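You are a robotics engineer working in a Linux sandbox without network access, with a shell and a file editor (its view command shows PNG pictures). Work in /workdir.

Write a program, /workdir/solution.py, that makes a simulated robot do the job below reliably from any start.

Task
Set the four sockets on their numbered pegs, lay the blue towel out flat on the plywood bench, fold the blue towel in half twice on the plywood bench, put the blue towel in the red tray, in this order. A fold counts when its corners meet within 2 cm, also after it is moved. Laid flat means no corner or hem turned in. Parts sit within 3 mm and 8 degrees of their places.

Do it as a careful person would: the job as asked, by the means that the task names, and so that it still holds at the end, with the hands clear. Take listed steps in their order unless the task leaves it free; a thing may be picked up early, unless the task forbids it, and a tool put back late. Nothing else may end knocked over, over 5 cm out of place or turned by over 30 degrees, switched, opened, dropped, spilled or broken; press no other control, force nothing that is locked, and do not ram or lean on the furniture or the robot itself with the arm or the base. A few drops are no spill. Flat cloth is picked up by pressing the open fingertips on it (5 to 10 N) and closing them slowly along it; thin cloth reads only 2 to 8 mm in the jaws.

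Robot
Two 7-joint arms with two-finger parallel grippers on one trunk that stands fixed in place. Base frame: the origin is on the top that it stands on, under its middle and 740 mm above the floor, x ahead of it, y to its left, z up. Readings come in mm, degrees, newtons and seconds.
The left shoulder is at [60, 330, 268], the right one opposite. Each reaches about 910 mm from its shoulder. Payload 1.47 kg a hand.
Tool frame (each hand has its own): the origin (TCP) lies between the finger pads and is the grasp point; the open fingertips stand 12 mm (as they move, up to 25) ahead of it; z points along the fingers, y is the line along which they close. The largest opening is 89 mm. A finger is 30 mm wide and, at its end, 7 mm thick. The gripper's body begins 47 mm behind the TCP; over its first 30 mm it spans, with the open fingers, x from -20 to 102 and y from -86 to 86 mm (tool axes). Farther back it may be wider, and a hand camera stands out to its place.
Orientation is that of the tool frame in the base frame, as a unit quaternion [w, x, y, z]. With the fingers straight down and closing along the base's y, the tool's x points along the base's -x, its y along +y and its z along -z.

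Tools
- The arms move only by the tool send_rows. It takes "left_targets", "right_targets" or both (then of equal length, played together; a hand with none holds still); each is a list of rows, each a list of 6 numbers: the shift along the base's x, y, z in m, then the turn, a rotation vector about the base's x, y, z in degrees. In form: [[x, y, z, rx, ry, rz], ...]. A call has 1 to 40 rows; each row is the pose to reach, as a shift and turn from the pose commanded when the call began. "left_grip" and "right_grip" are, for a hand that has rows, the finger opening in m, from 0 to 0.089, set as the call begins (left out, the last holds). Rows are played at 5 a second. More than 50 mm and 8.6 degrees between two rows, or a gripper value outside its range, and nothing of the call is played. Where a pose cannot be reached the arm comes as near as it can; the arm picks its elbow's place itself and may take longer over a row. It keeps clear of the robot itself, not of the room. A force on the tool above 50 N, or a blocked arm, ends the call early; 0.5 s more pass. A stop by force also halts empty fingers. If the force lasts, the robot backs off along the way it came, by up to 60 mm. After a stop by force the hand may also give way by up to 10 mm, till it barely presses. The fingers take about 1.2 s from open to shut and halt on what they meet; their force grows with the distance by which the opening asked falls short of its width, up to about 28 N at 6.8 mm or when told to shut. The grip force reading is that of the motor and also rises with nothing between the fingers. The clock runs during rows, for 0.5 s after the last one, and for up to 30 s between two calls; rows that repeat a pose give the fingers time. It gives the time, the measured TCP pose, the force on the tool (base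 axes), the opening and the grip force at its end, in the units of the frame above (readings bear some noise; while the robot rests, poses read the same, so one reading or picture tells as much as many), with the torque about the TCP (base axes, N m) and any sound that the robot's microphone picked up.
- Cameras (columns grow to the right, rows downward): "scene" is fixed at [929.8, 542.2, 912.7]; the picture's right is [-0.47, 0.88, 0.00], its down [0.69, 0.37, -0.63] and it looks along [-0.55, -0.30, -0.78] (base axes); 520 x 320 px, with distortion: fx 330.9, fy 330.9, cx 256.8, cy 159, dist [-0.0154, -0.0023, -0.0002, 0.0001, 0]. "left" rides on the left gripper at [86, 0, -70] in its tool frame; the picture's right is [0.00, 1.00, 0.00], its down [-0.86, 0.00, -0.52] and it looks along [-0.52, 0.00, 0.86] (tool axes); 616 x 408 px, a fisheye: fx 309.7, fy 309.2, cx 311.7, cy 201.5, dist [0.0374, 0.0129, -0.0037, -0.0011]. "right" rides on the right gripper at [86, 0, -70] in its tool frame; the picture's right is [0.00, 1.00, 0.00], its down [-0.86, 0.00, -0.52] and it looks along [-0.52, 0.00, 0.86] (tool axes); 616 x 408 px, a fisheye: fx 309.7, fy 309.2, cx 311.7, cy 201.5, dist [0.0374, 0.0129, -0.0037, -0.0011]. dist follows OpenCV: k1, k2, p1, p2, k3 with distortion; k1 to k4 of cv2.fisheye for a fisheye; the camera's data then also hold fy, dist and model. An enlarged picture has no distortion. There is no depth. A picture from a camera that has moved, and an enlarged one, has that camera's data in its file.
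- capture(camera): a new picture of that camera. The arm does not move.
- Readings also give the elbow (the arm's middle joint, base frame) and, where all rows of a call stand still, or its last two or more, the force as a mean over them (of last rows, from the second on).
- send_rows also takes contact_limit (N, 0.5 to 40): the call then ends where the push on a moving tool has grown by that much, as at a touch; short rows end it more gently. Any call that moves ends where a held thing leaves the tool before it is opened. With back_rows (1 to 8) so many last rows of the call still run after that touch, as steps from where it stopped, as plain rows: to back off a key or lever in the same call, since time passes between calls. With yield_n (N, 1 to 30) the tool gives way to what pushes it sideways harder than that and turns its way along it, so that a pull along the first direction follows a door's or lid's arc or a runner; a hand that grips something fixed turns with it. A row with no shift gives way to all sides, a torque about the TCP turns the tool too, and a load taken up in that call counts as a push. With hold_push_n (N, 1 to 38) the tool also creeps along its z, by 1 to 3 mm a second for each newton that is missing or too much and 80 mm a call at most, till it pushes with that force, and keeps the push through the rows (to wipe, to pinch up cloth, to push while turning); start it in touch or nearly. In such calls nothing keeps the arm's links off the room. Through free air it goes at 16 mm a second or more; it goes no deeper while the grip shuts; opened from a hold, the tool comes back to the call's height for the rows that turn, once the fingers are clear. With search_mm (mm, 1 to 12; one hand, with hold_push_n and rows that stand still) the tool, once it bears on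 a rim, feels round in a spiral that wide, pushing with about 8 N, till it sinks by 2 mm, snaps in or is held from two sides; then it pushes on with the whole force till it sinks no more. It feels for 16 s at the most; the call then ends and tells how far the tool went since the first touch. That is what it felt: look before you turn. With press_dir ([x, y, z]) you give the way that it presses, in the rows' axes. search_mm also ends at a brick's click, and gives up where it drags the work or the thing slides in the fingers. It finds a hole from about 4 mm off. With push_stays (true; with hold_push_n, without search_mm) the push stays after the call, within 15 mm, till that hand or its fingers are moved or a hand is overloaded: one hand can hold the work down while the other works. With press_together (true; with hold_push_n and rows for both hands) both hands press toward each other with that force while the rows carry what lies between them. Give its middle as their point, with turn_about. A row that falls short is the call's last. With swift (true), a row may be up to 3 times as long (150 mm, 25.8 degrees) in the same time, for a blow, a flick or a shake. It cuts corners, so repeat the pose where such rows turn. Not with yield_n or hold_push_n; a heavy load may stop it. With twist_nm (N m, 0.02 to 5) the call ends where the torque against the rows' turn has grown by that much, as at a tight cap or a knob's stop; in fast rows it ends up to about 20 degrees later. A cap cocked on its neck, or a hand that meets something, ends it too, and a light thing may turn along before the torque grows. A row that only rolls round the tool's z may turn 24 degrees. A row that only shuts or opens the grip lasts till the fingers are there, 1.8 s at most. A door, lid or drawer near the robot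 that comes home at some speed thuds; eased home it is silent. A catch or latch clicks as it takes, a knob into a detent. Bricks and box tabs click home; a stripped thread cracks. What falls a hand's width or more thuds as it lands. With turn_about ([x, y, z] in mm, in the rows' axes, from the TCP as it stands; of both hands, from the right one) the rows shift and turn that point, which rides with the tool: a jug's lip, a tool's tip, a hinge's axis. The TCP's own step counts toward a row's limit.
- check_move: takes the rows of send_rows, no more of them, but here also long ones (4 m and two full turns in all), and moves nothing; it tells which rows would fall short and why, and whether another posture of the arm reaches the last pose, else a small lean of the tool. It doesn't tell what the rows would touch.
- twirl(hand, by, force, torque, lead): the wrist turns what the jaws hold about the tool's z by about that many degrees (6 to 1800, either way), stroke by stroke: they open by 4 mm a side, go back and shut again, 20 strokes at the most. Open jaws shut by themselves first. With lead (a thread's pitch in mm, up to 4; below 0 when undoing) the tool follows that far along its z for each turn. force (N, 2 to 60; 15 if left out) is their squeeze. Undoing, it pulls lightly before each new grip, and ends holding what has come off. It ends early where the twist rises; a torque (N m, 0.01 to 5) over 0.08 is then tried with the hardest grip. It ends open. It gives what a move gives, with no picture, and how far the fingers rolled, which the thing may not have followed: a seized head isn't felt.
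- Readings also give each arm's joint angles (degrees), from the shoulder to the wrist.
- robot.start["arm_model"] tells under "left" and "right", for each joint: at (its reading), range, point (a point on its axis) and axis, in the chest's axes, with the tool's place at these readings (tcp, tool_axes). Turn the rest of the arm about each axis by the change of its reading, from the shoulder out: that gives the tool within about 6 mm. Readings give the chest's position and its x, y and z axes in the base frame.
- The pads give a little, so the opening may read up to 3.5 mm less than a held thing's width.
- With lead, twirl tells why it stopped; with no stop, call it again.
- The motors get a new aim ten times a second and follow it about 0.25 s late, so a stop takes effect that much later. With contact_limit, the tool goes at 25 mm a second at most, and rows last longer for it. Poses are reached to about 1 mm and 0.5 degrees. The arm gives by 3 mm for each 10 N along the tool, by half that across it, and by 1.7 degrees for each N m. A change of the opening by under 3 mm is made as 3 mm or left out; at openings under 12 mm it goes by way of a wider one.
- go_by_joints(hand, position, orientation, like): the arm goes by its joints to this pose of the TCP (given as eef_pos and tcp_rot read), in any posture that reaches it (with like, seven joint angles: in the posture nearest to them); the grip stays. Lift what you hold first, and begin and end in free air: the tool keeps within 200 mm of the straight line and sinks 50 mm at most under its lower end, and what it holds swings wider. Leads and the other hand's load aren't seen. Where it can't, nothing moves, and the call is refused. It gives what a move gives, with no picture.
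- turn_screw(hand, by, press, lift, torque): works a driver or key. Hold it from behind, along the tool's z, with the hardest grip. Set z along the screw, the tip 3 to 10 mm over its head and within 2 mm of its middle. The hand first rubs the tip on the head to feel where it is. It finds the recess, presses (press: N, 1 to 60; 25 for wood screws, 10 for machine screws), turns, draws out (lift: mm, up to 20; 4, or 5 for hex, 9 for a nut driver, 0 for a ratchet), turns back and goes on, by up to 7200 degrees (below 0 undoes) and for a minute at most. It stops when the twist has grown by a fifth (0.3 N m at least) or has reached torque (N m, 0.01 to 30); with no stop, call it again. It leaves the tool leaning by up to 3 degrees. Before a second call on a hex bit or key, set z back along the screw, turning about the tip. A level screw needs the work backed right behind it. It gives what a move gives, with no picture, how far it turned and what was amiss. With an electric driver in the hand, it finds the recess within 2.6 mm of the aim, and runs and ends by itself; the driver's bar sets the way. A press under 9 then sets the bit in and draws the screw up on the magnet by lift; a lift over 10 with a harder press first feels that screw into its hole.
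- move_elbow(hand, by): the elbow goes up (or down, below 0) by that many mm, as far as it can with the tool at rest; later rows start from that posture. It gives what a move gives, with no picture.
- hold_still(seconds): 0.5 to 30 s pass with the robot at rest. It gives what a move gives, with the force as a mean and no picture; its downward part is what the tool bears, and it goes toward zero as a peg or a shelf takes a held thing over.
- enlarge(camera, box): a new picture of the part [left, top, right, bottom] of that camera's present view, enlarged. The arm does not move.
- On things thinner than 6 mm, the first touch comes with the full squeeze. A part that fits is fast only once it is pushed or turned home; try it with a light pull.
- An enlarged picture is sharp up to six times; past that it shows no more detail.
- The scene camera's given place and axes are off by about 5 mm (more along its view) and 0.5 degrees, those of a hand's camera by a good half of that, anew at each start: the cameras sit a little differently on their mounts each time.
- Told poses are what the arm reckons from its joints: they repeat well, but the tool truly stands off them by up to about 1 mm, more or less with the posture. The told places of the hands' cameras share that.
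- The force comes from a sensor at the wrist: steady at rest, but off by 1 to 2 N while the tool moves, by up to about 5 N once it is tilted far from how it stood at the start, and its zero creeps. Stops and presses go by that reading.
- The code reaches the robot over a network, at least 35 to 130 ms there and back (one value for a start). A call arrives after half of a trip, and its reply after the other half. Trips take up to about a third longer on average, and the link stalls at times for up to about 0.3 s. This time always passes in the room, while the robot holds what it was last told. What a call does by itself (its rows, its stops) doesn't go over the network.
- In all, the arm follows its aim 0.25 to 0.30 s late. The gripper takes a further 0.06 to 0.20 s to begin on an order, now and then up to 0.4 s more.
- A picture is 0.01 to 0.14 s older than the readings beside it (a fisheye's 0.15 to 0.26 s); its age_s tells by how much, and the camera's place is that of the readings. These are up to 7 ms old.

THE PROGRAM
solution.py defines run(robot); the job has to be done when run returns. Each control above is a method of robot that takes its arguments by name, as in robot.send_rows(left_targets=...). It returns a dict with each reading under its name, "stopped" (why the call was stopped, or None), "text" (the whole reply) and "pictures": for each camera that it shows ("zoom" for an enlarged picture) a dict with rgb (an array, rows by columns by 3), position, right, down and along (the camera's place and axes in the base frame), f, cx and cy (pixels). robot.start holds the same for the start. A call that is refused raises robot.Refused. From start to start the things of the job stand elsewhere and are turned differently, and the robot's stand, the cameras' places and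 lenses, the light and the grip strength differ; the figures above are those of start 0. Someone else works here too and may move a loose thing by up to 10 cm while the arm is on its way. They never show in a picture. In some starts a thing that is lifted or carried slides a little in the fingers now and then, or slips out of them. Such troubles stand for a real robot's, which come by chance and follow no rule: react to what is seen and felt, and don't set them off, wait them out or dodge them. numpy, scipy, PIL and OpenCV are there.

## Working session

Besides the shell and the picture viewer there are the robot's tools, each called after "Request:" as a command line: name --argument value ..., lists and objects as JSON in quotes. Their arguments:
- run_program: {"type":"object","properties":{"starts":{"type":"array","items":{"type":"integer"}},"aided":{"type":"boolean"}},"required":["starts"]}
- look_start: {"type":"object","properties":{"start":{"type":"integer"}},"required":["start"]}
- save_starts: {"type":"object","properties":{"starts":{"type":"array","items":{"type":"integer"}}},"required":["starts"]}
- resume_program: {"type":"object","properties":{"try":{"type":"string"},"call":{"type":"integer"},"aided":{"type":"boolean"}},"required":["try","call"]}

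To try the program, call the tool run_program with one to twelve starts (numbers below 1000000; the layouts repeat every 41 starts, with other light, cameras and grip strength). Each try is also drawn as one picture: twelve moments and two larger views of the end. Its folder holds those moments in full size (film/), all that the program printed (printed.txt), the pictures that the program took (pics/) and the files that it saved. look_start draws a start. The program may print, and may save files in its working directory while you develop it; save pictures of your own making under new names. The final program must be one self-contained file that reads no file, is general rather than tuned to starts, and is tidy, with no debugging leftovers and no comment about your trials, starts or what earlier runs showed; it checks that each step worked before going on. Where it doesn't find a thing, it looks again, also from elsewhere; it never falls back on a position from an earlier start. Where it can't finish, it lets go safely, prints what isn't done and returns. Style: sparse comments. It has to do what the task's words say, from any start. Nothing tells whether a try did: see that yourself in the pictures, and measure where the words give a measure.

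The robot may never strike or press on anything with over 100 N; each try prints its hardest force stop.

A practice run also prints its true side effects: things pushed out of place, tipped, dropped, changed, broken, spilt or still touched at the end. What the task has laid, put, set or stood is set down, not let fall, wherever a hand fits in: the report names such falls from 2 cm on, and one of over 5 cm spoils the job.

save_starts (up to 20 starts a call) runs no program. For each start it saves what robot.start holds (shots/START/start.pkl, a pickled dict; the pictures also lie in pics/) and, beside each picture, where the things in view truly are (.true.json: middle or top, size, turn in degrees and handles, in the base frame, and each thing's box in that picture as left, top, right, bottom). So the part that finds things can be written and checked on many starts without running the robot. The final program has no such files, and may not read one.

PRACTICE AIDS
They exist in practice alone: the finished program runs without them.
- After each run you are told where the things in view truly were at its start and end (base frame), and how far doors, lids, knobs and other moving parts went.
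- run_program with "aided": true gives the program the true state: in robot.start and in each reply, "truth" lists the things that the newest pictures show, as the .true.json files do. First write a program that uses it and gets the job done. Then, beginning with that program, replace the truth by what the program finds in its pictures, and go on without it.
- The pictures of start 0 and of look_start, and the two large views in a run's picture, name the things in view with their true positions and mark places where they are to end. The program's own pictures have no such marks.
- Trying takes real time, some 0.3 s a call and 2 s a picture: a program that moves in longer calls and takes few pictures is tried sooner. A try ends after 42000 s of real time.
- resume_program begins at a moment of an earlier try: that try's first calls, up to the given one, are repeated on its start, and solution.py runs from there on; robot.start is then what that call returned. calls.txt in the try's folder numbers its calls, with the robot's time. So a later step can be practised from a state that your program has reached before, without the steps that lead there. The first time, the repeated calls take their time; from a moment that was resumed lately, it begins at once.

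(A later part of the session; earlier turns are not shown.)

```bash
cd /workdir && cat src/cloth.py; cat src/dbg2.py; cat exp/e80.py exp/e78.py exp/e63.py exp/full.py; cat t.sh
```

```text
LONG, SHORT = 450.0, 292.0
TRAY = np.array([310.0, 240.0])


class Tip:
    """A corner of an outline, from the stretch of outline round it."""

    def __init__(self, line, index):
        self.xy = line[index]
        self.ways = [line.take(index + sense * np.arange(240), 0, mode="wrap") for sense in (1, -1)]
        arms = [way[4:31] for way in self.ways]
        self.sides = [unit(arm[-8:].mean(0) - arm[:8].mean(0)) for arm in arms]
        self.inward = unit(self.sides[0] + self.sides[1])
        self.angle = (heading(self.sides[1]) - heading(self.sides[0])) % 360
        self.flaw = abs(self.angle - 90) / 4 + max(
            np.abs((arm - self.xy) @ across(side)).max() for arm, side in zip(arms, self.sides))


class Hem:
    """One side of a square corner, as far as it is seen to run straight."""

    def __init__(self, tip, side):
        self.tip, self.way = tip, tip.ways[side]
        k = 25
        while k < 228 and unit(self.way[k + 10] - self.way[k]) @ unit(self.way[k] - tip.xy) > 0.87:
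            k += 1
        self.along, self.free = unit(self.way[k] - tip.xy), dist(self.way[k + 3], tip.xy)
        self.inside = across(self.along) * (1 - 2 * side)

    def place(self, along, inside):
        return self.tip.xy + along * self.along + inside * self.inside

    def shadow(self, picture):
        """How plainly a dark line runs on where the hem leaves the outline, as it does over a lower layer."""
        along, inside = np.meshgrid(self.free + np.arange(6, 90, 1.5), np.arange(-13, 14), indexing="ij")
        points = np.dstack([self.place(along[..., None], inside[..., None]), np.full(along.shape, 3)])
        light = ndimage.gaussian_filter(np.log(picture.sample(points, picture.light.sum(2)) + 1), (3, 1.3))
        cloth = ndimage.minimum_filter(picture.sample(points, clothy(picture).astype(np.uint8)), 5)
        dip = np.clip((light[:, :-14] + light[:, 14:]) / 2 - light[:, 7:-7], -0.06, 0.06)
        return (dip * cloth[:, :-14] * cloth[:, 14:]).mean(0).max()


class Sheet:
    """The towel's outline as seen from above, counter-clockwise in steps of 2 mm."""

    def __init__(self, bench, pictures, near, z=2.0, half=480, step=2.0):
        grid = Grid(near, half, step)
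        points = grid.points(z)
        blue, best = np.zeros(grid.shape, np.float32), np.zeros(grid.shape)
        for picture in pictures:
            cloth = clothy(picture)
            clear = (cloth | woody(picture) | dyed(picture, 0)).astype(np.uint8)
            clear = cv2.morphologyEx(clear, cv2.MORPH_CLOSE, np.ones((7, 7)))
            clear[:235 if picture.model == "fisheye" else None] = 1
            weight = (picture.sample(points, clear.astype(np.float32)) > 0.99) / np.linalg.norm(points - picture.pos, axis=2)
            blue = np.where(weight > best, picture.sample(points, cloth.astype(np.float32)), blue)
            best = np.maximum(best, weight)
        mask = (blue > 0.5) & ~bench.lookup(bench.wall, points)
        mask = cv2.morphologyEx(mask.astype(np.uint8), cv2.MORPH_CLOSE, np.ones((3, 3)))
        contours = cv2.findContours(mask, cv2.RETR_EXTERNAL, cv2.CHAIN_APPROX_NONE)[0]
        contours = [c for c in contours if cv2.contourArea(c) * step ** 2 > 1200 and bench.lookup(bench.top, grid.xy(c)).any()]
        if not contours:
            raise Trouble("the towel is not in sight")
        contour = max(contours, key=cv2.contourArea)[::-1, 0]
        self.picture, self.grid, self.unseen = pictures[-1], grid, ndimage.binary_dilation(best == 0, np.ones((5, 5)), border_value=1)
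        self.hidden = grid.xy(contour[self.unseen[contour[:, 1], contour[:, 0]]])
        line = ndimage.gaussian_filter1d(grid.xy(contour), 1.0, axis=0, mode="wrap")
        line = np.r_[line, line[:1]]
        run = np.r_[0, np.cumsum(np.linalg.norm(np.diff(line, axis=0), axis=1))]
        self.line = np.column_stack([np.interp(np.arange(0, run[-1], 2), run, v) for v in line.T])
        self.polygon = self.line.astype(np.float32)
        self.area = cv2.contourArea(self.polygon)
        box = cv2.boxPoints(cv2.minAreaRect(self.polygon)).astype(float)
        self.box = box if dist(box[0], box[1]) > dist(box[1], box[2]) else np.roll(box, 1, 0)
        self.middle, self.axis = box.mean(0), unit(self.box[1] - self.box[0])

        a, b = (np.roll(self.line, k, 0) - self.line for k in (-14, 14))
        angles = (np.arctan2(b[:, 1], b[:, 0]) - np.arctan2(a[:, 1], a[:, 0])) % (2 * math.pi)
        sharp = (angles == ndimage.minimum_filter1d(angles, 21, mode="wrap")) & (angles < 2.45)
        self.tips = [Tip(self.line, i) for i in np.flatnonzero(sharp)]

    def depth(self, xy):
        """How far inside the outline a point lies."""
        return cv2.pointPolygonTest(self.polygon, (float(xy[0]), float(xy[1])), True)

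    def nearest(self, xy):
        return self.line[np.argmin(np.linalg.norm(self.line - xy, axis=1))]

    def slide(self, seen, *places):
        """By how much the outline round these places lies elsewhere in a later view."""
        near = (spatial.distance.cdist(self.line, places).min(1) < 70) & ~seen.grid.lookup(seen.unseen, self.line)
        if near.sum() < 10:
            raise Trouble("the towel does not lie as expected")
        points, tree = self.line[near], spatial.cKDTree(seen.line)
        shift = np.zeros(2)
        for _ in range(40):
            gaps, nearest = tree.query(points + shift)
            shift += np.average(seen.line[nearest] - points - shift, 0, 1 / (8 + gaps))
        if np.median(gaps) > 4 or np.linalg.norm(shift) > 30:
            raise Trouble("the towel does not lie as expected")
        return shift

    def hems(self, flaw, free):
        """Those that run from sound, plainly seen corners."""
        tips = [tip for tip in self.tips if tip.flaw < flaw and all(dist(tip.xy, xy) > 10 for xy in self.hidden)]
        return [hem for hem in (Hem(tip, side) for tip in tips for side in (0, 1)) if hem.free > free]

    def covered(self, hem, picture):
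        """Whether another hem crosses over this one."""
        return any(dist(h.place(h.free, 0), hem.place(hem.free, 0)) < 30 and h.shadow(picture) > max(0.012, hem.shadow(picture))
                   for h in self.hems(25, 25))

    def ends(self):
        """The tips that reach farthest into the corners of the outline's box; each two share a long side."""
        ways = [unit(unit(c - self.box[i - 1]) + unit(c - self.box[i - 3])) for i, c in enumerate(self.box)]
        return [Tip(self.line, np.argmax(self.line @ way)) for way in ways]

    def corners(self):
        return np.array([tip.xy for tip in self.ends()])

    def frame(self, length, width):
        """The corners of the rectangle of this size that fits best, minding stray corners little."""
        seen, weights = self.corners() @ [1, 1j], np.ones(4)
        ideal = (np.array([-1, 1, 1, -1]) * length + 1j * np.array([-1, -1, 1, 1]) * width) / 2
        for _ in range(20):
            shape = ideal - np.average(ideal, weights=weights)
            turn = (weights * seen * shape.conj()).sum()
            fit = np.average(seen, weights=weights) + shape * turn / abs(turn)
            weights = 1 / (abs(fit - seen) + 4)
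        return np.column_stack([fit.real, fit.imag])

    def misfit(self, length, width):
        """By how much the outline departs from a rectangle of this size."""
        frame = self.frame(length, width)
        local = (self.line - frame.mean(0)) @ np.array([unit(frame[1] - frame[0]), unit(frame[3] - frame[0])]).T
        rim = (abs(local) - [length / 2, width / 2]).max(1)
        return float(max(np.linalg.norm(frame - self.corners(), axis=1).max(), abs(rim).max()))

    def streak(self, xy):
        """How dark the darkest streak round this place is; ridges and stray hems show so."""
        points = np.array([p for p in Grid(xy, 100, 3).points(4).reshape(-1, 3) if dist(p[:2], xy) < 100 and self.depth(p) > 10])
        light = np.log1p(self.picture.sample(points[None], cv2.GaussianBlur(self.picture.light.sum(2), (0, 0), 2)))[0]
        return np.percentile(points @ np.linalg.lstsq(points, light, rcond=None)[0] - light, 97)

    def faults(self):
        """For each corner of the open towel, how far it is from lying flat: up to 1 passes."""
        corners = self.corners()
        short = [LONG - 8, SHORT - 6] * 2 - np.linalg.norm(np.roll(corners, -1, 0) - corners, axis=1)
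        rim = np.abs([cv2.pointPolygonTest(np.float32(corners), xy.tolist(), True) for xy in self.line])
        owners = spatial.distance.cdist(corners, self.line).argmin(0)
        flaws, dents = np.array([(tip.flaw, rim[owners == k].max(initial=0)) for k, tip in enumerate(self.ends())]).T
        return np.max([np.maximum(short, np.roll(short, 1)), dents, 1.2 * flaws], 0) / 13 + (flaws + dents) / 200


class Sight:
    """The line of sight to a hanging corner, and the slopes of its two edges."""

    def __init__(self, picture, mask, tip):
        self.eye, self.ray = picture.pos, unit(tip - picture.pos)
        self.right = at(unit(across(self.ray)), 0)
        self.up = np.cross(self.ray, self.right)
        angles = np.radians(np.arange(-80, 81, 2))
        ring = tip + 22 * (np.outer(np.sin(angles), self.right) + np.outer(np.cos(angles), self.up))
        covered = angles[picture.sample(ring[None], mask)[0] > 0]
        self.slopes = covered[[0, -1]] if len(covered) else np.zeros(2)

    def short(self, tip):
        """Seen edge on, a corner ends too soon."""
        return (self.eye - tip) @ self.up

    def misfit(self, tip):
        short = self.short(tip)
        return [(self.eye - tip) @ self.right / (2 + max(0, short) / 3), short / (9 if short > 0 else 1.5)]


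def low_points(picture, near):
    """The lowest points of the towel that hangs near this place, seen from a little below."""
    blue = cv2.GaussianBlur(picture.tint @ np.float32([-1, 1]), (0, 0), 1)
    dark = -np.log((cv2.GaussianBlur(picture.light[..., 0], (0, 0), 0.7) + 3) / 100)
    likely = (blue + 0.4 * dark > 0.65) & (blue > 0.6)
    likely[240:, abs(np.arange(picture.w) - picture.c[0]) > 95] = False
    core = ndimage.binary_opening(likely & (blue > 0.8), np.ones((3, 3)))
    mask = ndimage.binary_dilation(core, iterations=60, mask=likely).astype(np.uint8)
    upright = Grid((0, picture.pos[2] + 135), (180, 130), 1).points()
    points = at(near, 0) + upright[..., :1] * at(across(unit(picture.pos[:2] - near)), 0) + upright[..., 1:2] * UP
    labels = ndimage.label(picture.sample(points, mask))[0]
    body = labels == 1 + np.argmax(np.bincount(labels.ravel(), minlength=2)[1:])
    if body.sum() < 500 or body[0].any():
        return []
    bottom = np.where(body.any(0), body.argmax(0), 999)
    lows, count = ndimage.label((bottom == ndimage.minimum_filter1d(bottom, 31)) & (bottom < bottom.min() + 35))
    columns = [int(np.median(np.flatnonzero(lows == k + 1))) for k in range(count)]
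    return [Sight(picture, mask, points[bottom[u], u]) for u in sorted(columns, key=lambda u: bottom[u])[:3]]


class Tail:
    """The square corner that best explains some sights: its tip, a point just inside it and the heading of its plane."""

    def __init__(self, views, near):
        def fit(sights):
            def misfit(tip):
                return np.r_[np.ravel([s.misfit(tip) for s in sights]), (tip[:2] - near[:2]) / 80]

            return optimize.least_squares(misfit, near, loss="soft_l1"), sights

        found, sights = min(map(fit, itertools.product(*views)), key=lambda f: f[0].cost + f[0].x[2] / 15)
        self.tip, self.doubt = found.x, found.cost
        tilts = range(-40, 41, 8)
        guesses = np.array(list(itertools.product(range(0, 180, 5), tilts, tilts, (29, 37, 45))))
        turns, half = Rotation.from_euler("ZXY", guesses[:, :3], degrees=True), np.radians(guesses[:, 3])
        hems = np.array([turns.apply(np.c_[side * np.sin(half), 0 * half, np.cos(half)]) for side in (1, -1)])
        cost = (((guesses[:, 1:] - [0, 0, 45]) / [15, 15, 8]) ** 2).sum(1)
        for s in sights:
            slopes = np.sort(np.arctan2(hems @ s.right, hems @ s.up), axis=0).T
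            errors = slopes - (s.slopes if s.short(self.tip) < 6 else slopes.mean(1, keepdims=True))
            cost += 3 * np.log1p((errors / 0.2) ** 2).sum(1)
        best = np.argmin(cost)
        self.plane, self.hold = guesses[best, 0], self.tip + 19 * unit(hems[:, best].sum(0))
        self.guess, self.cost = guesses[best], cost[best]


class Tray:
    """The rectangle that best parts red from plywood."""

    def __init__(self, pictures, near):
        grid = Grid(near, 360, 3)
        red = sum(p.sample(grid.points(24), dyed(p, 0).astype(np.float32) - woody(p)) for p in pictures)
        offsets = Grid((0, 0), 225, 3).points()[..., :2]
        best = -math.inf
        for yaw in range(0, 180, 2):
            self.middle, self.yaw = np.zeros(2), yaw
            gap = self.gap(offsets)
            score = cv2.filter2D(red, -1, -np.sign(gap) * np.where(abs(gap) < 20, 1, 0.2 * (gap < 0)))
            if score.max() > best:
                best, found = score.max(), (grid.xy(np.unravel_index(score.argmax(), score.shape)[::-1]), yaw)
        self.middle, self.yaw = found
        self.sure = best > 1500

    def gap(self, xy):
        """How far outside the rim these points lie."""
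        e = toward(self.yaw)
        return (abs((xy - self.middle) @ np.array([e, across(e)]).T) - TRAY / 2).max(-1)
def gaps(A, tag=""):
    if not truth(A, "towel"): return
    C = corners(A); log(tag, "T", C.astype(int).tolist(), truth(A, "towel")[0]["lies_open"], truth(A, "towel")[0]["top_z"], "01,23,03,12,02,13:", [round(dist(C[i], C[j])) for i, j in ((0, 1), (2, 3), (0, 3), (1, 2), (0, 2), (1, 3))])
_f0 = _fmt
def _fmt(v):
    if isinstance(v, Tip): return f"Tip({v.xy.round()} a{v.angle:.0f} f{v.flaw:.0f})"
    if isinstance(v, Sheet): return f"Sheet(area {v.area / 1314:.1f} box {dist(*v.box[:2]):.0f}x{dist(*v.box[1:3]):.0f} hid {len(v.hidden)} {' '.join(_fmt(t)[3:] for t in v.tips)})"
    if isinstance(v, Hem): return f"Hem({v.tip.xy.round()} {heading(v.along):.0f} free {v.free:.0f})"
    if isinstance(v, Overhang): return f"Over({v.keeper} skew {v.skew} edge {v.edge.round()} near {v.near.round()} far {v.far.round()})"
    if isinstance(v, Landing): return f"Land({v.end.round()} {v.angle} n {v.n.round(1)})"
    if isinstance(v, Tray): return f"Tray({v.middle.round()} {v.yaw} {v.sure})"
    return _f0(v)
_look = TowelFolder.look
def _look2(self):
    s = _look(self); log(f"[{self.arms.now['t']} #{_n[0]}] LOOK", _fmt(s), "misfit", [round(s.misfit(*d)) for d in ((450, 292), (292, 225), (225, 146))], "faults", s.faults().round(1)); gaps(self.arms); return s
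TowelFolder.look = _look2
_tray = Tray.__init__
def _tray2(self, *a):
    _tray(self, *a); log("TRAY", _fmt(self), [(t["top"], t["yaw"]) for t in truth(_A[0], "tray") if "top" in t])
Tray.__init__ = _tray2
SNAP = [True]
def _snapper(cls, name, z=80):
    f = cls.__dict__[name]
    def g(self, *a, **k):
        r = f(self, *a, **k)
        if SNAP[0]: snap(self.arms, (*self.centre, z), 380)
        return r
    setattr(cls, name, g)
trace(ClothHands, "lay", "take", "hoist", args=False); trace(Arms, "unwind")
_ov = TowelFolder.overhead
def _ov2(self, xy, z):
    r = _ov(self, xy, z)
    if z == 260: log(f"[{self.arms.now['t']} #{_n[0]} cpu0] peek"); gaps(self.arms, "   PEEK")
    return r
TowelFolder.overhead = _ov2
import os
def start_towel(robot, plan=True):
    W = Worker(robot); B = W.bench; F = TowelFolder(W)
    for h in HANDS: W.arms.withdraw(h, 120)
    W.arms.note(robot.capture(camera="scene"))
    b = [t for t in W.arms.now["truth"] if "bench" in t["name"]][0]; e = toward(b["yaw"])
    cam = robot.capture(camera="scene")["pictures"]["scene"]["position"]
    name = "/workdir/tmp/state_%d_%d_%d.pkl" % tuple(cam)
    B.rail = Rail(np.array(b["top"][:2]) - 402 * e - 140 * across(e), b["yaw"] + 90)
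    B.sockets = {k: Socket(k, at(B.rail.peg(k), 12)) for k in range(4)}
    if os.path.exists(name):
        bench, eyes, lens, tray = pickle.load(open(name, "rb"))
        B.__dict__.update(bench); W.eyes.error, W.eyes.wood = eyes; W.eyes.lens = {h: Picture(d) for h, d in lens.items()}
        F.tray = Tray.__new__(Tray); F.tray.__dict__.update(tray); F.hands.map_room(F.tray)
        C = corners(W.arms)[:, :2]; F.near, F.axis = C.mean(0), toward(90)
        if plan: F.plan_folds()
        return F
    F.begin()
    pickle.dump(({k: v for k, v in B.__dict__.items() if isinstance(v, np.ndarray)}, (W.eyes.error, W.eyes.wood), {h: p.data for h, p in W.eyes.lens.items()}, F.tray.__dict__), open(name, "wb"))
    return F
def raw(A, hand, half=45, point=None):
    rot = A.rot(hand); q = rot.inv().apply((tips_of(A.aim[hand]) if point is None else point) - A.pos(hand)) - CAMERA_AT
    c = CAMERA_AXES @ q; r = math.hypot(*c[:2]); uv = c[:2] / r * math.atan2(r, c[2]) * 312 + [310, 202]; k = min(200, max(52, half * 310 / np.linalg.norm(q)))
    uv = np.clip(uv, k, [616 - k, 408 - k])
    if A.moving: A.wait(0.5)
    A.note(A.robot.enlarge(camera=hand, box=[int(v) for v in (uv[0] - k, uv[1] - k, uv[0] + k, uv[1] + k)]))
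def quick(robot):
    W = Worker(robot); H = ClothHands(W); return W.arms, H
def run(robot):
    F = start_towel(robot); A = F.arms; F.led = toward(-40)
    F.gather = F.spread = F.first_holds = None
    with contextlib.suppress(TypeError, Trouble):
        for k in range(6):
            if F.advance(F.look()): break
_rel = ClothHands.release
def _rel2(self, hands, *a):
    if a:
        A = self.arms; snap(A, tips_of(A.aim[hands[0]]), 150); gaps(A, "   prerelease")
    return _rel(self, hands, *a)
ClothHands.release = _rel2
_so = ClothHands.slip_out
def _so2(self, hand):
    A = self.arms; snap(A, tips_of(A.aim[hand]), 220); gaps(A, "   preslip"); return _so(self, hand)
ClothHands.slip_out = _so2
trace(Sheet, "streak"); trace(TowelFolder, "well_folded", args=False)
def _after(cls, name, z=30, half=260):
    f = cls.__dict__[name]
    def g(self, *a, **k):
        try:
            return f(self, *a, **k)
        finally:
            A = self.arms; snap(A, (*corners(A).mean(0)[:2], z) if truth(A, "towel") else (380, 0, z), half); gaps(A, "   " + name)
    setattr(cls, name, g)
_after(ClothHands, "turn_over"); _after(TowelFolder, "find_pairs")
_fp = TowelFolder.find_pairs
def _fp2(self, place):
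    log("   pairs planned", place.near, place.far); _fp(self, place); log("   pairs found", place.near, place.far)
TowelFolder.find_pairs = _fp2
trace(TowelFolder, "find_edge"); _after(ClothHands, "bite"); _after(TowelFolder, "carry")
_g0 = gaps
_P = []
def gaps(A, tag=""):
    _g0(A, tag)
    if truth(A, "towel"):
        C = corners(A)[:, :2]; c = np.array(truth(A, "towel")[0]["centre"][:2])
        if dist(C[0], C[2]) < 70 and _P:
            s = _P[0].sense; n = toward(heading(c - C.mean(0)) + s * 33); out = -s * across(n)
            log("   REL (out,n) nearUp nearLow farLow farUp", ((C[_P[1]] - C.mean(0)) @ np.array([out, n]).T).round().astype(int).tolist(), "MAX", round(spatial.distance.pdist(corners(A)).max()))
_fp3 = TowelFolder.find_pairs
def _fp4(self, place):
    _fp3(self, place); C = corners(self.arms); far = sorted(np.argsort(C[:, :2] @ place.out)[:2], key=lambda i: C[i, 2]); order = [3 - far[1], 3 - far[0], far[0], far[1]]
    _P[:] = [place, order]; B = np.array([place.out, place.n]).T
    log("   REL once near", ((C[order[:2], :2] - place.near) @ B).round().tolist(), "far", ((C[order[2:], :2] - place.far) @ B).round().tolist())
TowelFolder.find_pairs = _fp4
TMAX = 880
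def run(robot):
    W = Worker(robot)
    try:
        SocketSetter(W).set_all()
        log(f"[{W.arms.now['t']} #{_n[0]}] STEP sockets done")
        TowelFolder(W).do_all()
        log("STEP DONE")
    except (Trouble, SystemError) as e:
        log("TROUBLE end", e); print("TROUBLE", e)
    log("END", W.arms.now["t"])
#!/bin/bash
cd /workdir; ./b.sh src/cloth.py src/towel.py src/folder.py src/dbg.py src/dbg2.py "$@"
cd /workdir/tmp && python3 -c "import sys; sys.path.insert(0, '/workdir'); import solution" && echo built
```

```bash
cd /workdir && cat tmp/rel.py; python3 tmp/rel.py 126 | head -120; cat sum.py; cat ed.py; ls; ls tries 2>/dev/null | tail -30
```

```text
import sys,re,glob,numpy as np
np.set_printoptions(suppress=True,precision=0,linewidth=200)
def C(l): return np.array(eval(re.search(r'T (\[\[.*\]\])',l)[1]),float)
def U(v): return v/np.linalg.norm(v)
for d in sorted(sum((glob.glob(f'runs/{a}*') for a in sys.argv[1:]),[])):
    L=open(d+'/log.txt').read().split('\n'); B=None
    for i,l in enumerate(L):
        if 'STEP fold' in l:
            c=C(next(x for x in L[i::-1] if ' T [[' in x)); B=None
            print(d[5:],'flat',[round(np.linalg.norm(c[a]-c[b])) for a,b in ((0,1),(2,3),(0,3),(1,2),(0,2),(1,3))])
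        if 'lay  -> Over' in l:
            m=re.search(r'Over\((\w+) skew (-?\d+).*near \[(.*?)\] far \[(.*?)\]',l); near,far=(np.array(m[k].split(),float) for k in (3,4))
            out=U(near-far); s=np.sign(int(m[2])); n=s*np.array([-out[1],out[0]]); B=np.array([out,n]).T; order=None; print('  ',m[1],m[2],end=' ')
            hang=C(next(x for x in L[i::-1] if 'HANG T' in x))
        if B is not None and ' T [[' in l and l.split()[0] in('prerelease','find_pairs','bite','preslip','turn_over'):
            c=C(l)
            if order is None:
                f=sorted(np.argsort(c[:,:2]@out)[:2],key=lambda i:c[i,2]); order=[3-f[1],3-f[0],f[0],f[1]]; print('hang z',hang[order,2])
            q=np.c_[(c[order,:2]-far)@B,c[order,2]]
            print('     ',l.split()[0].ljust(11),' '.join(str(x.round().astype(int).tolist()).ljust(16) for x in q))
            if 'turn_over' in l: B=None
126_start101 flat [456, 452, 296, 295, 546, 537]
   left 20 hang z [29. 30. 30. 31.]
      prerelease  [290, 12, -31]   [284, 21, -36]   [-5, 0, 1]       [2, -1, 5]      
      find_pairs  [290, 12, -31]   [283, 21, -36]   [-5, 0, 1]       [2, -1, 5]      
      bite        [293, 0, 20]     [288, 1, 18]     [-4, 0, 1]       [3, -1, 5]      
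      preslip     [-2, 1, 26]      [-3, 4, 26]      [-8, 0, 1]       [0, 0, 4]       
      turn_over   [-17, 16, 3]     [-14, 6, 10]     [-9, 2, 1]       [-3, 3, 4]      
126_start106 flat [456, 453, 295, 297, 544, 541]
   left 20 hang z [36. 34. 29. 28.]
      prerelease  [284, 10, -26]   [292, 16, -27]   [0, -2, 1]       [-9, -5, 2]     
      find_pairs  [283, 12, -28]   [292, 18, -29]   [0, -2, 1]       [-9, -5, 2]     
      bite        [286, 1, 15]     [293, 7, 12]     [1, -4, 1]       [-7, -6, 2]     
      preslip     [8, -2, 24]      [-6, 7, 22]      [-3, -4, 1]      [-12, -7, 3]    
      turn_over   [-1, -2, 7]      [-8, 4, 8]       [-5, -3, 1]      [-14, -4, 2]    
126_start107 flat [454, 455, 293, 297, 541, 543]
   left 20 hang z [33. 31. 27. 29.]
      prerelease  [280, 11, -30]   [287, 16, -37]   [-2, -1, 1]      [-5, -1, 2]     
      find_pairs  [281, 12, -32]   [287, 18, -39]   [-1, -2, 1]      [-4, -1, 2]     
      bite        [286, 2, 15]     [292, 4, 14]     [0, -2, 1]       [-3, -2, 2]     
      preslip     [8, 0, 23]       [-4, 3, 24]      [-6, -3, 1]      [-9, -2, 3]     
      turn_over   [-1, -2, 4]      [-9, 0, 9]       [-8, -2, 1]      [-11, -2, 3]    
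126_start110 flat [455, 452, 296, 293, 537, 545]
   left 20 hang z [30. 31. 30. 28.]
      prerelease  [287, 18, -36]   [284, 28, -42]   [-2, -1, 1]      [1, -5, 2]      
      find_pairs  [286, 19, -37]   [284, 28, -42]   [-2, -1, 1]      [1, -5, 2]      
      bite        [293, 0, 17]     [292, 3, 14]     [-1, -2, 1]      [2, -5, 2]      
      preslip     [-2, 0, 25]      [-7, 3, 25]      [-8, -2, 1]      [-9, -6, 2]     
      turn_over   [-18, 14, 6]     [-18, 9, 11]     [-9, 0, 1]       [-11, -3, 2]    
126_start114 flat [449, 450, 285, 295, 539, 531]
126_start115 flat [454, 454, 293, 295, 541, 540]
   left 20 hang z [32. 31. 29. 29.]
      prerelease  [285, 11, -29]   [292, 19, -38]   [3, -3, 1]       [-4, -3, 2]     
      find_pairs  [285, 14, -31]   [291, 22, -40]   [3, -3, 1]       [-4, -3, 2]     
      bite        [289, 6, 15]     [298, 10, 14]    [3, -3, 1]       [-4, -3, 2]     
      preslip     [1, 4, 21]       [-14, 10, 21]    [3, 1, 1]        [-4, -1, 3]     
      turn_over   [-5, 4, 5]       [-14, 7, 6]      [3, 1, 1]        [-4, -1, 3]     
126_start97 flat [456, 452, 295, 296, 545, 539]
   left 20 hang z [32. 32. 31. 30.]
      prerelease  [280, 6, -23]    [291, 13, -27]   [0, -1, 1]       [-12, -2, 4]    
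      find_pairs  [281, 8, -25]    [291, 15, -29]   [0, -2, 1]       [-10, -3, 4]    
      bite        [282, 1, 15]     [293, 8, 12]     [2, -3, 1]       [-9, -5, 4]     
      preslip     [5, 0, 23]       [-12, 8, 22]     [-6, -3, 1]      [-16, -5, 4]    
      turn_over   [-4, -1, 4]      [-16, 6, 5]      [-8, -3, 1]      [-18, -4, 4]    
126_start98 flat [456, 448, 291, 294, 543, 534]
   left 20 hang z [32. 31. 28. 31.]
      prerelease  [294, 15, -34]   [281, 10, -29]   [-7, -3, 1]      [5, -3, 1]      
      find_pairs  [292, 13, -33]   [272, 9, -22]    [-19, 18, 1]     [2, 8, 2]       
126_start98 flat [440, 449, 293, 281, 540, 518]
   left 20 hang z [44. 33. 30. 30.]
      prerelease  [273, 6, 0]      [291, 18, -31]   [1, -4, 1]       [-10, -3, 4]    
      find_pairs  [273, 6, -2]     [289, 20, -33]   [1, -4, 1]       [-10, -3, 4]    
      bite        [274, 9, 7]      [295, 3, 7]      [4, -5, 1]       [-7, -5, 4]     
      preslip     [-3, 7, 16]      [-24, 11, 30]    [-8, -7, 1]      [-18, -7, 5]    
      turn_over   [-7, 10, 4]      [-31, 10, 18]    [-9, -7, 1]      [-19, -6, 3]    
import sys,re,glob
# sum.py run-prefix : one line per run of the steps and looks
for d in sorted(sum((glob.glob(f'runs/{a}*') for a in sys.argv[1:]),[])):
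    out=[]; L=open(d+'/log.txt').read().split('\n')
    for i,l in enumerate(L):
        m=re.search(r'#(\d+)\] LOOK Sheet\(area ([\d.]+).*misfit \[(\d+), (\d+), (\d+)\]',l)
        if m:
            g=re.search(r'\]\] ([\d.]+) ([\d.]+) 01.*\[(.*)\]',L[i+1]); mis=min(map(int,m.groups()[2:]))
            gs=[int(x) for x in g.group(3).split(',')] if g else []
            out.append(f"#{m.group(1)}:{float(m.group(2)):.0f}%"+(f"/f{max(map(float,l.split('faults')[1].strip(' []').split()))}" if float(m.group(2))>85 and 'faults' in l else f"/m{mis}" if mis<30 else "")+(f"/g{[x for x in gs if x<70]}".replace(' ','') if mis<22 and any(x<70 for x in gs) else ""))
        elif 'STEP' in l:
            s=l.split('STEP ')[1]
            if not out or out[-1]!=s: out.append(s if 'sockets' not in s else 'S@'+l[1:].split('.')[0])
        elif 'TROUBLE' in l:
            s='!'+l.split('TROUBLE')[1].split(':',1)[-1].strip().replace('the towel','T')[:48]+'!'
            if not out or out[-1]!=s: out.append(s)
        elif l.startswith('END'): out.append(l)
    print(d[5:], ' '.join(out).replace('catch take_peak','M').replace('gather ','G'))
T, F, C = "src/towel.py", "src/folder.py", "src/cloth.py"
def sub(path, old, new, n=1):
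    s = open(path).read()
    assert s.count(old) >= 1, (path, old[:60])
    open(path, "w").write(s.replace(old, new, n))
def cut(path, start, end, new=""):
    s = open(path).read(); i = s.index(start); j = s.index(end, i + 1) if end else len(s)
    open(path, "w").write(s[:i] + new + s[j:])
__pycache__
b.sh
cn.py
ed.py
exp
last.sh
lg.sh
lib.py
log.txt
looks.py
mk.sh
old
pics
runs
shots
show.sh
sim
solution.py
src
src_bak123
start0
sum.py
t.sh
t_col.py
t_fing.py
t_fk.py
t_geo.py
t_lay.py
t_rail.py
t_sock.py
t_x.py
tmp
tools.py
v.sh
z.sh
```

```bash
cd /workdir && python3 sum.py 126; for s in 97 101 106 107 110 115; do echo == $s; grep -E "REL \(|STEP (stow|smooth|fold|carry)" runs/126_start$s/log.txt | cut -c1-170; done
```

```text
126_start100 !socket 13! END 350.8
126_start101 S@129 #27:25% GM unpinch #40:96%/f0.7 smooth #41:100%/f0.5 fold #45:25%/m6/g[7,12,11,19,16,13] stow #49:26%/m5/g[3,12,16,23,22,17] DONE END 510.1
126_start104 S@121 #27:24% GM unpinch #40:98%/f1.5 flatten #42:99%/f1.3 spread !T is out of reach! #43:99%/f1.4 spread !T is out of reach! #44:99%/f1.4 GM M M M M M !no corner lies open! #82:56% GM unpinch !end late! END 1020.4
126_start106 S@142 #27:24% GM unpinch #40:96%/f0.6 smooth #41:100%/f0.5 fold #45:26%/m8/g[9,9,10,14,12,7] stow #49:25%/m4/g[9,19,23,7,6,14] DONE END 531.0
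126_start107 S@205 #38:25% GM M unpinch #60:87%/f5.9 spread unpinch #63:98%/f1.1 flatten #65:98%/f0.6 smooth #66:100%/f0.6 fold #70:26%/m5/g[4,10,10,8,6,7] stow #74:25%/m4/g[9,9,6,13,6,5] DONE END 796.1
126_start109 !socket 17! END 240.9
126_start110 S@134 #27:24% GM unpinch #37:99%/f0.9 smooth #38:98%/f0.5 fold #42:26%/m6/g[3,7,16,18,17,16] stow #46:25%/m6/g[5,9,17,21,22,15] DONE END 495.8
126_start113 !socket 13! END 424.6
126_start114 S@150 #30:25% GM M unpinch #44:93%/f3.3 spread unpinch #47:98%/f0.7 fold !there is no room for T! #50:18% Gcatch !no two corners were found! #76:13% Gcatch !no corner was caught! !end late! END 991.0
126_start115 S@140 #27:27% GM M unpinch #50:94%/f3.4 spread unpinch #53:99%/f1.3 flatten #55:98%/f0.6 smooth #56:100%/f0.7 fold #60:26%/m7/g[7,10,5,19,13,9] stow #64:25%/m4/g[14,9,10,31,18,23] GM M unpinch !end late! END 1041.0
126_start97 S@109 #27:26% GM unpinch #37:98%/f0.7 smooth #38:100%/f0.5 fold #42:26%/m7/g[14,11,13,14,10,5] stow #46:26%/m4/g[16,19,27,9,13,12] DONE END 468.8
126_start98 S@165 #32:25% GM unpinch #45:93%/f3.5 spread unpinch #48:99%/f0.5 fold !the first fold does not lie true! #52:50%/m23 GM unpinch #62:64% spread !the pinch is empty! #65:64% GM unpinch #75:97%/f1.1 smooth #76:99%/f1.1 fold !end late! END 967.2
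== 97
[276.9 #37] STEP smooth
[298.8 #38] STEP fold
   REL (out,n) nearUp nearLow farLow farUp [[12, -1], [-5, 8], [1, -3], [-9, -5]] MAX 29
   REL (out,n) nearUp nearLow farLow farUp [[8, -1], [-4, 7], [4, -2], [-7, -3]] MAX 14
   REL (out,n) nearUp nearLow farLow farUp [[8, -1], [-4, 7], [4, -2], [-7, -3]] MAX 14
[391.1 #42] STEP stow
   REL (out,n) nearUp nearLow farLow farUp [[3, -1], [-5, 6], [7, -3], [-6, -2]] MAX 19
   REL (out,n) nearUp nearLow farLow farUp [[-2, 2], [11, -3], [-8, 6], [-2, -6]] MAX 22
   REL (out,n) nearUp nearLow farLow farUp [[-3, 2], [12, -6], [-8, 11], [-1, -7]] MAX 27
   REL (out,n) nearUp nearLow farLow farUp [[-3, 2], [12, -6], [-8, 11], [-1, -7]] MAX 27
== 101
[322.4 #40] STEP smooth
[348.3 #41] STEP fold
   REL (out,n) nearUp nearLow farLow farUp [[1, 0], [0, 2], [-5, -1], [3, -1]] MAX 26
   REL (out,n) nearUp nearLow farLow farUp [[-6, 9], [-3, 0], [2, -5], [8, -4]] MAX 19
   REL (out,n) nearUp nearLow farLow farUp [[-6, 9], [-3, 0], [2, -5], [8, -4]] MAX 19
[433.7 #45] STEP stow
   REL (out,n) nearUp nearLow farLow farUp [[-6, 9], [-3, -2], [3, -3], [7, -4]] MAX 20
   REL (out,n) nearUp nearLow farLow farUp [[13, -2], [2, -5], [-8, 2], [-7, 5]] MAX 23
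   REL (out,n) nearUp nearLow farLow farUp [[13, -5], [1, -8], [-6, 6], [-7, 7]] MAX 23
   REL (out,n) nearUp nearLow farLow farUp [[13, -5], [1, -8], [-6, 6], [-7, 7]] MAX 23
== 106
[331.6 #40] STEP smooth
[354.8 #41] STEP fold
   REL (out,n) nearUp nearLow farLow farUp [[11, -1], [-2, 8], [0, -3], [-9, -5]] MAX 29
   REL (out,n) nearUp nearLow farLow farUp [[6, 0], [-1, 5], [2, -2], [-7, -3]] MAX 14
   REL (out,n) nearUp nearLow farLow farUp [[6, 0], [-1, 5], [2, -2], [-7, -3]] MAX 14
[450.1 #45] STEP stow
   REL (out,n) nearUp nearLow farLow farUp [[2, -1], [-2, 5], [6, -2], [-6, -2]] MAX 16
   REL (out,n) nearUp nearLow farLow farUp [[-1, 1], [8, -1], [-7, 5], [0, -5]] MAX 17
   REL (out,n) nearUp nearLow farLow farUp [[-1, -1], [7, -5], [-8, 11], [2, -5]] MAX 23
   REL (out,n) nearUp nearLow farLow farUp [[-1, -1], [7, -5], [-8, 11], [2, -5]] MAX 23
== 107
[592.0 #65] STEP smooth
[617.0 #66] STEP fold
   REL (out,n) nearUp nearLow farLow farUp [[10, 0], [-1, 4], [-3, -2], [-6, -2]] MAX 26
   REL (out,n) nearUp nearLow farLow farUp [[6, -1], [-2, 1], [-1, -1], [-4, 0]] MAX 10
   REL (out,n) nearUp nearLow farLow farUp [[6, -1], [-2, 1], [-1, -1], [-4, 0]] MAX 10
[715.4 #70] STEP stow
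   REL (out,n) nearUp nearLow farLow farUp [[4, -1], [-2, -1], [1, 1], [-3, 1]] MAX 9
   REL (out,n) nearUp nearLow farLow farUp [[0, 3], [3, -3], [-3, 2], [1, -2]] MAX 9
   REL (out,n) nearUp nearLow farLow farUp [[0, 3], [2, -5], [-3, 5], [1, -3]] MAX 13
   REL (out,n) nearUp nearLow farLow farUp [[0, 3], [2, -5], [-3, 5], [1, -3]] MAX 13
== 110
[319.7 #37] STEP smooth
[341.0 #38] STEP fold
   REL (out,n) nearUp nearLow farLow farUp [[4, 1], [-1, 4], [-1, -1], [-3, -4]] MAX 25
   REL (out,n) nearUp nearLow farLow farUp [[-4, 9], [-4, 4], [5, -5], [3, -8]] MAX 18
   REL (out,n) nearUp nearLow farLow farUp [[-4, 9], [-4, 4], [5, -5], [3, -8]] MAX 18
[429.7 #42] STEP stow
   REL (out,n) nearUp nearLow farLow farUp [[-5, 9], [-4, 1], [5, -3], [4, -7]] MAX 19
   REL (out,n) nearUp nearLow farLow farUp [[12, -1], [5, -3], [-9, 5], [-8, 0]] MAX 22
   REL (out,n) nearUp nearLow farLow farUp [[12, -3], [3, -5], [-7, 7], [-8, 2]] MAX 22
   REL (out,n) nearUp nearLow farLow farUp [[12, -3], [3, -5], [-7, 7], [-8, 2]] MAX 22
== 115
[521.6 #55] STEP smooth
[546.0 #56] STEP fold
   REL (out,n) nearUp nearLow farLow farUp [[4, 0], [-11, 6], [6, -3], [0, -4]] MAX 28
   REL (out,n) nearUp nearLow farLow farUp [[0, 1], [-9, 4], [8, -2], [1, -3]] MAX 19
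   REL (out,n) nearUp nearLow farLow farUp [[0, 1], [-9, 4], [8, -2], [1, -3]] MAX 19
[644.8 #60] STEP stow
   REL (out,n) nearUp nearLow farLow farUp [[-2, 2], [-9, 1], [10, -1], [1, -2]] MAX 24
   REL (out,n) nearUp nearLow farLow farUp [[5, -1], [7, -8], [-7, 8], [-5, 1]] MAX 25
   REL (out,n) nearUp nearLow farLow farUp [[5, -3], [7, -12], [-9, 14], [-3, 1]] MAX 31
   REL (out,n) nearUp nearLow farLow farUp [[5, -3], [7, -12], [-9, 14], [-3, 1]] MAX 31
```

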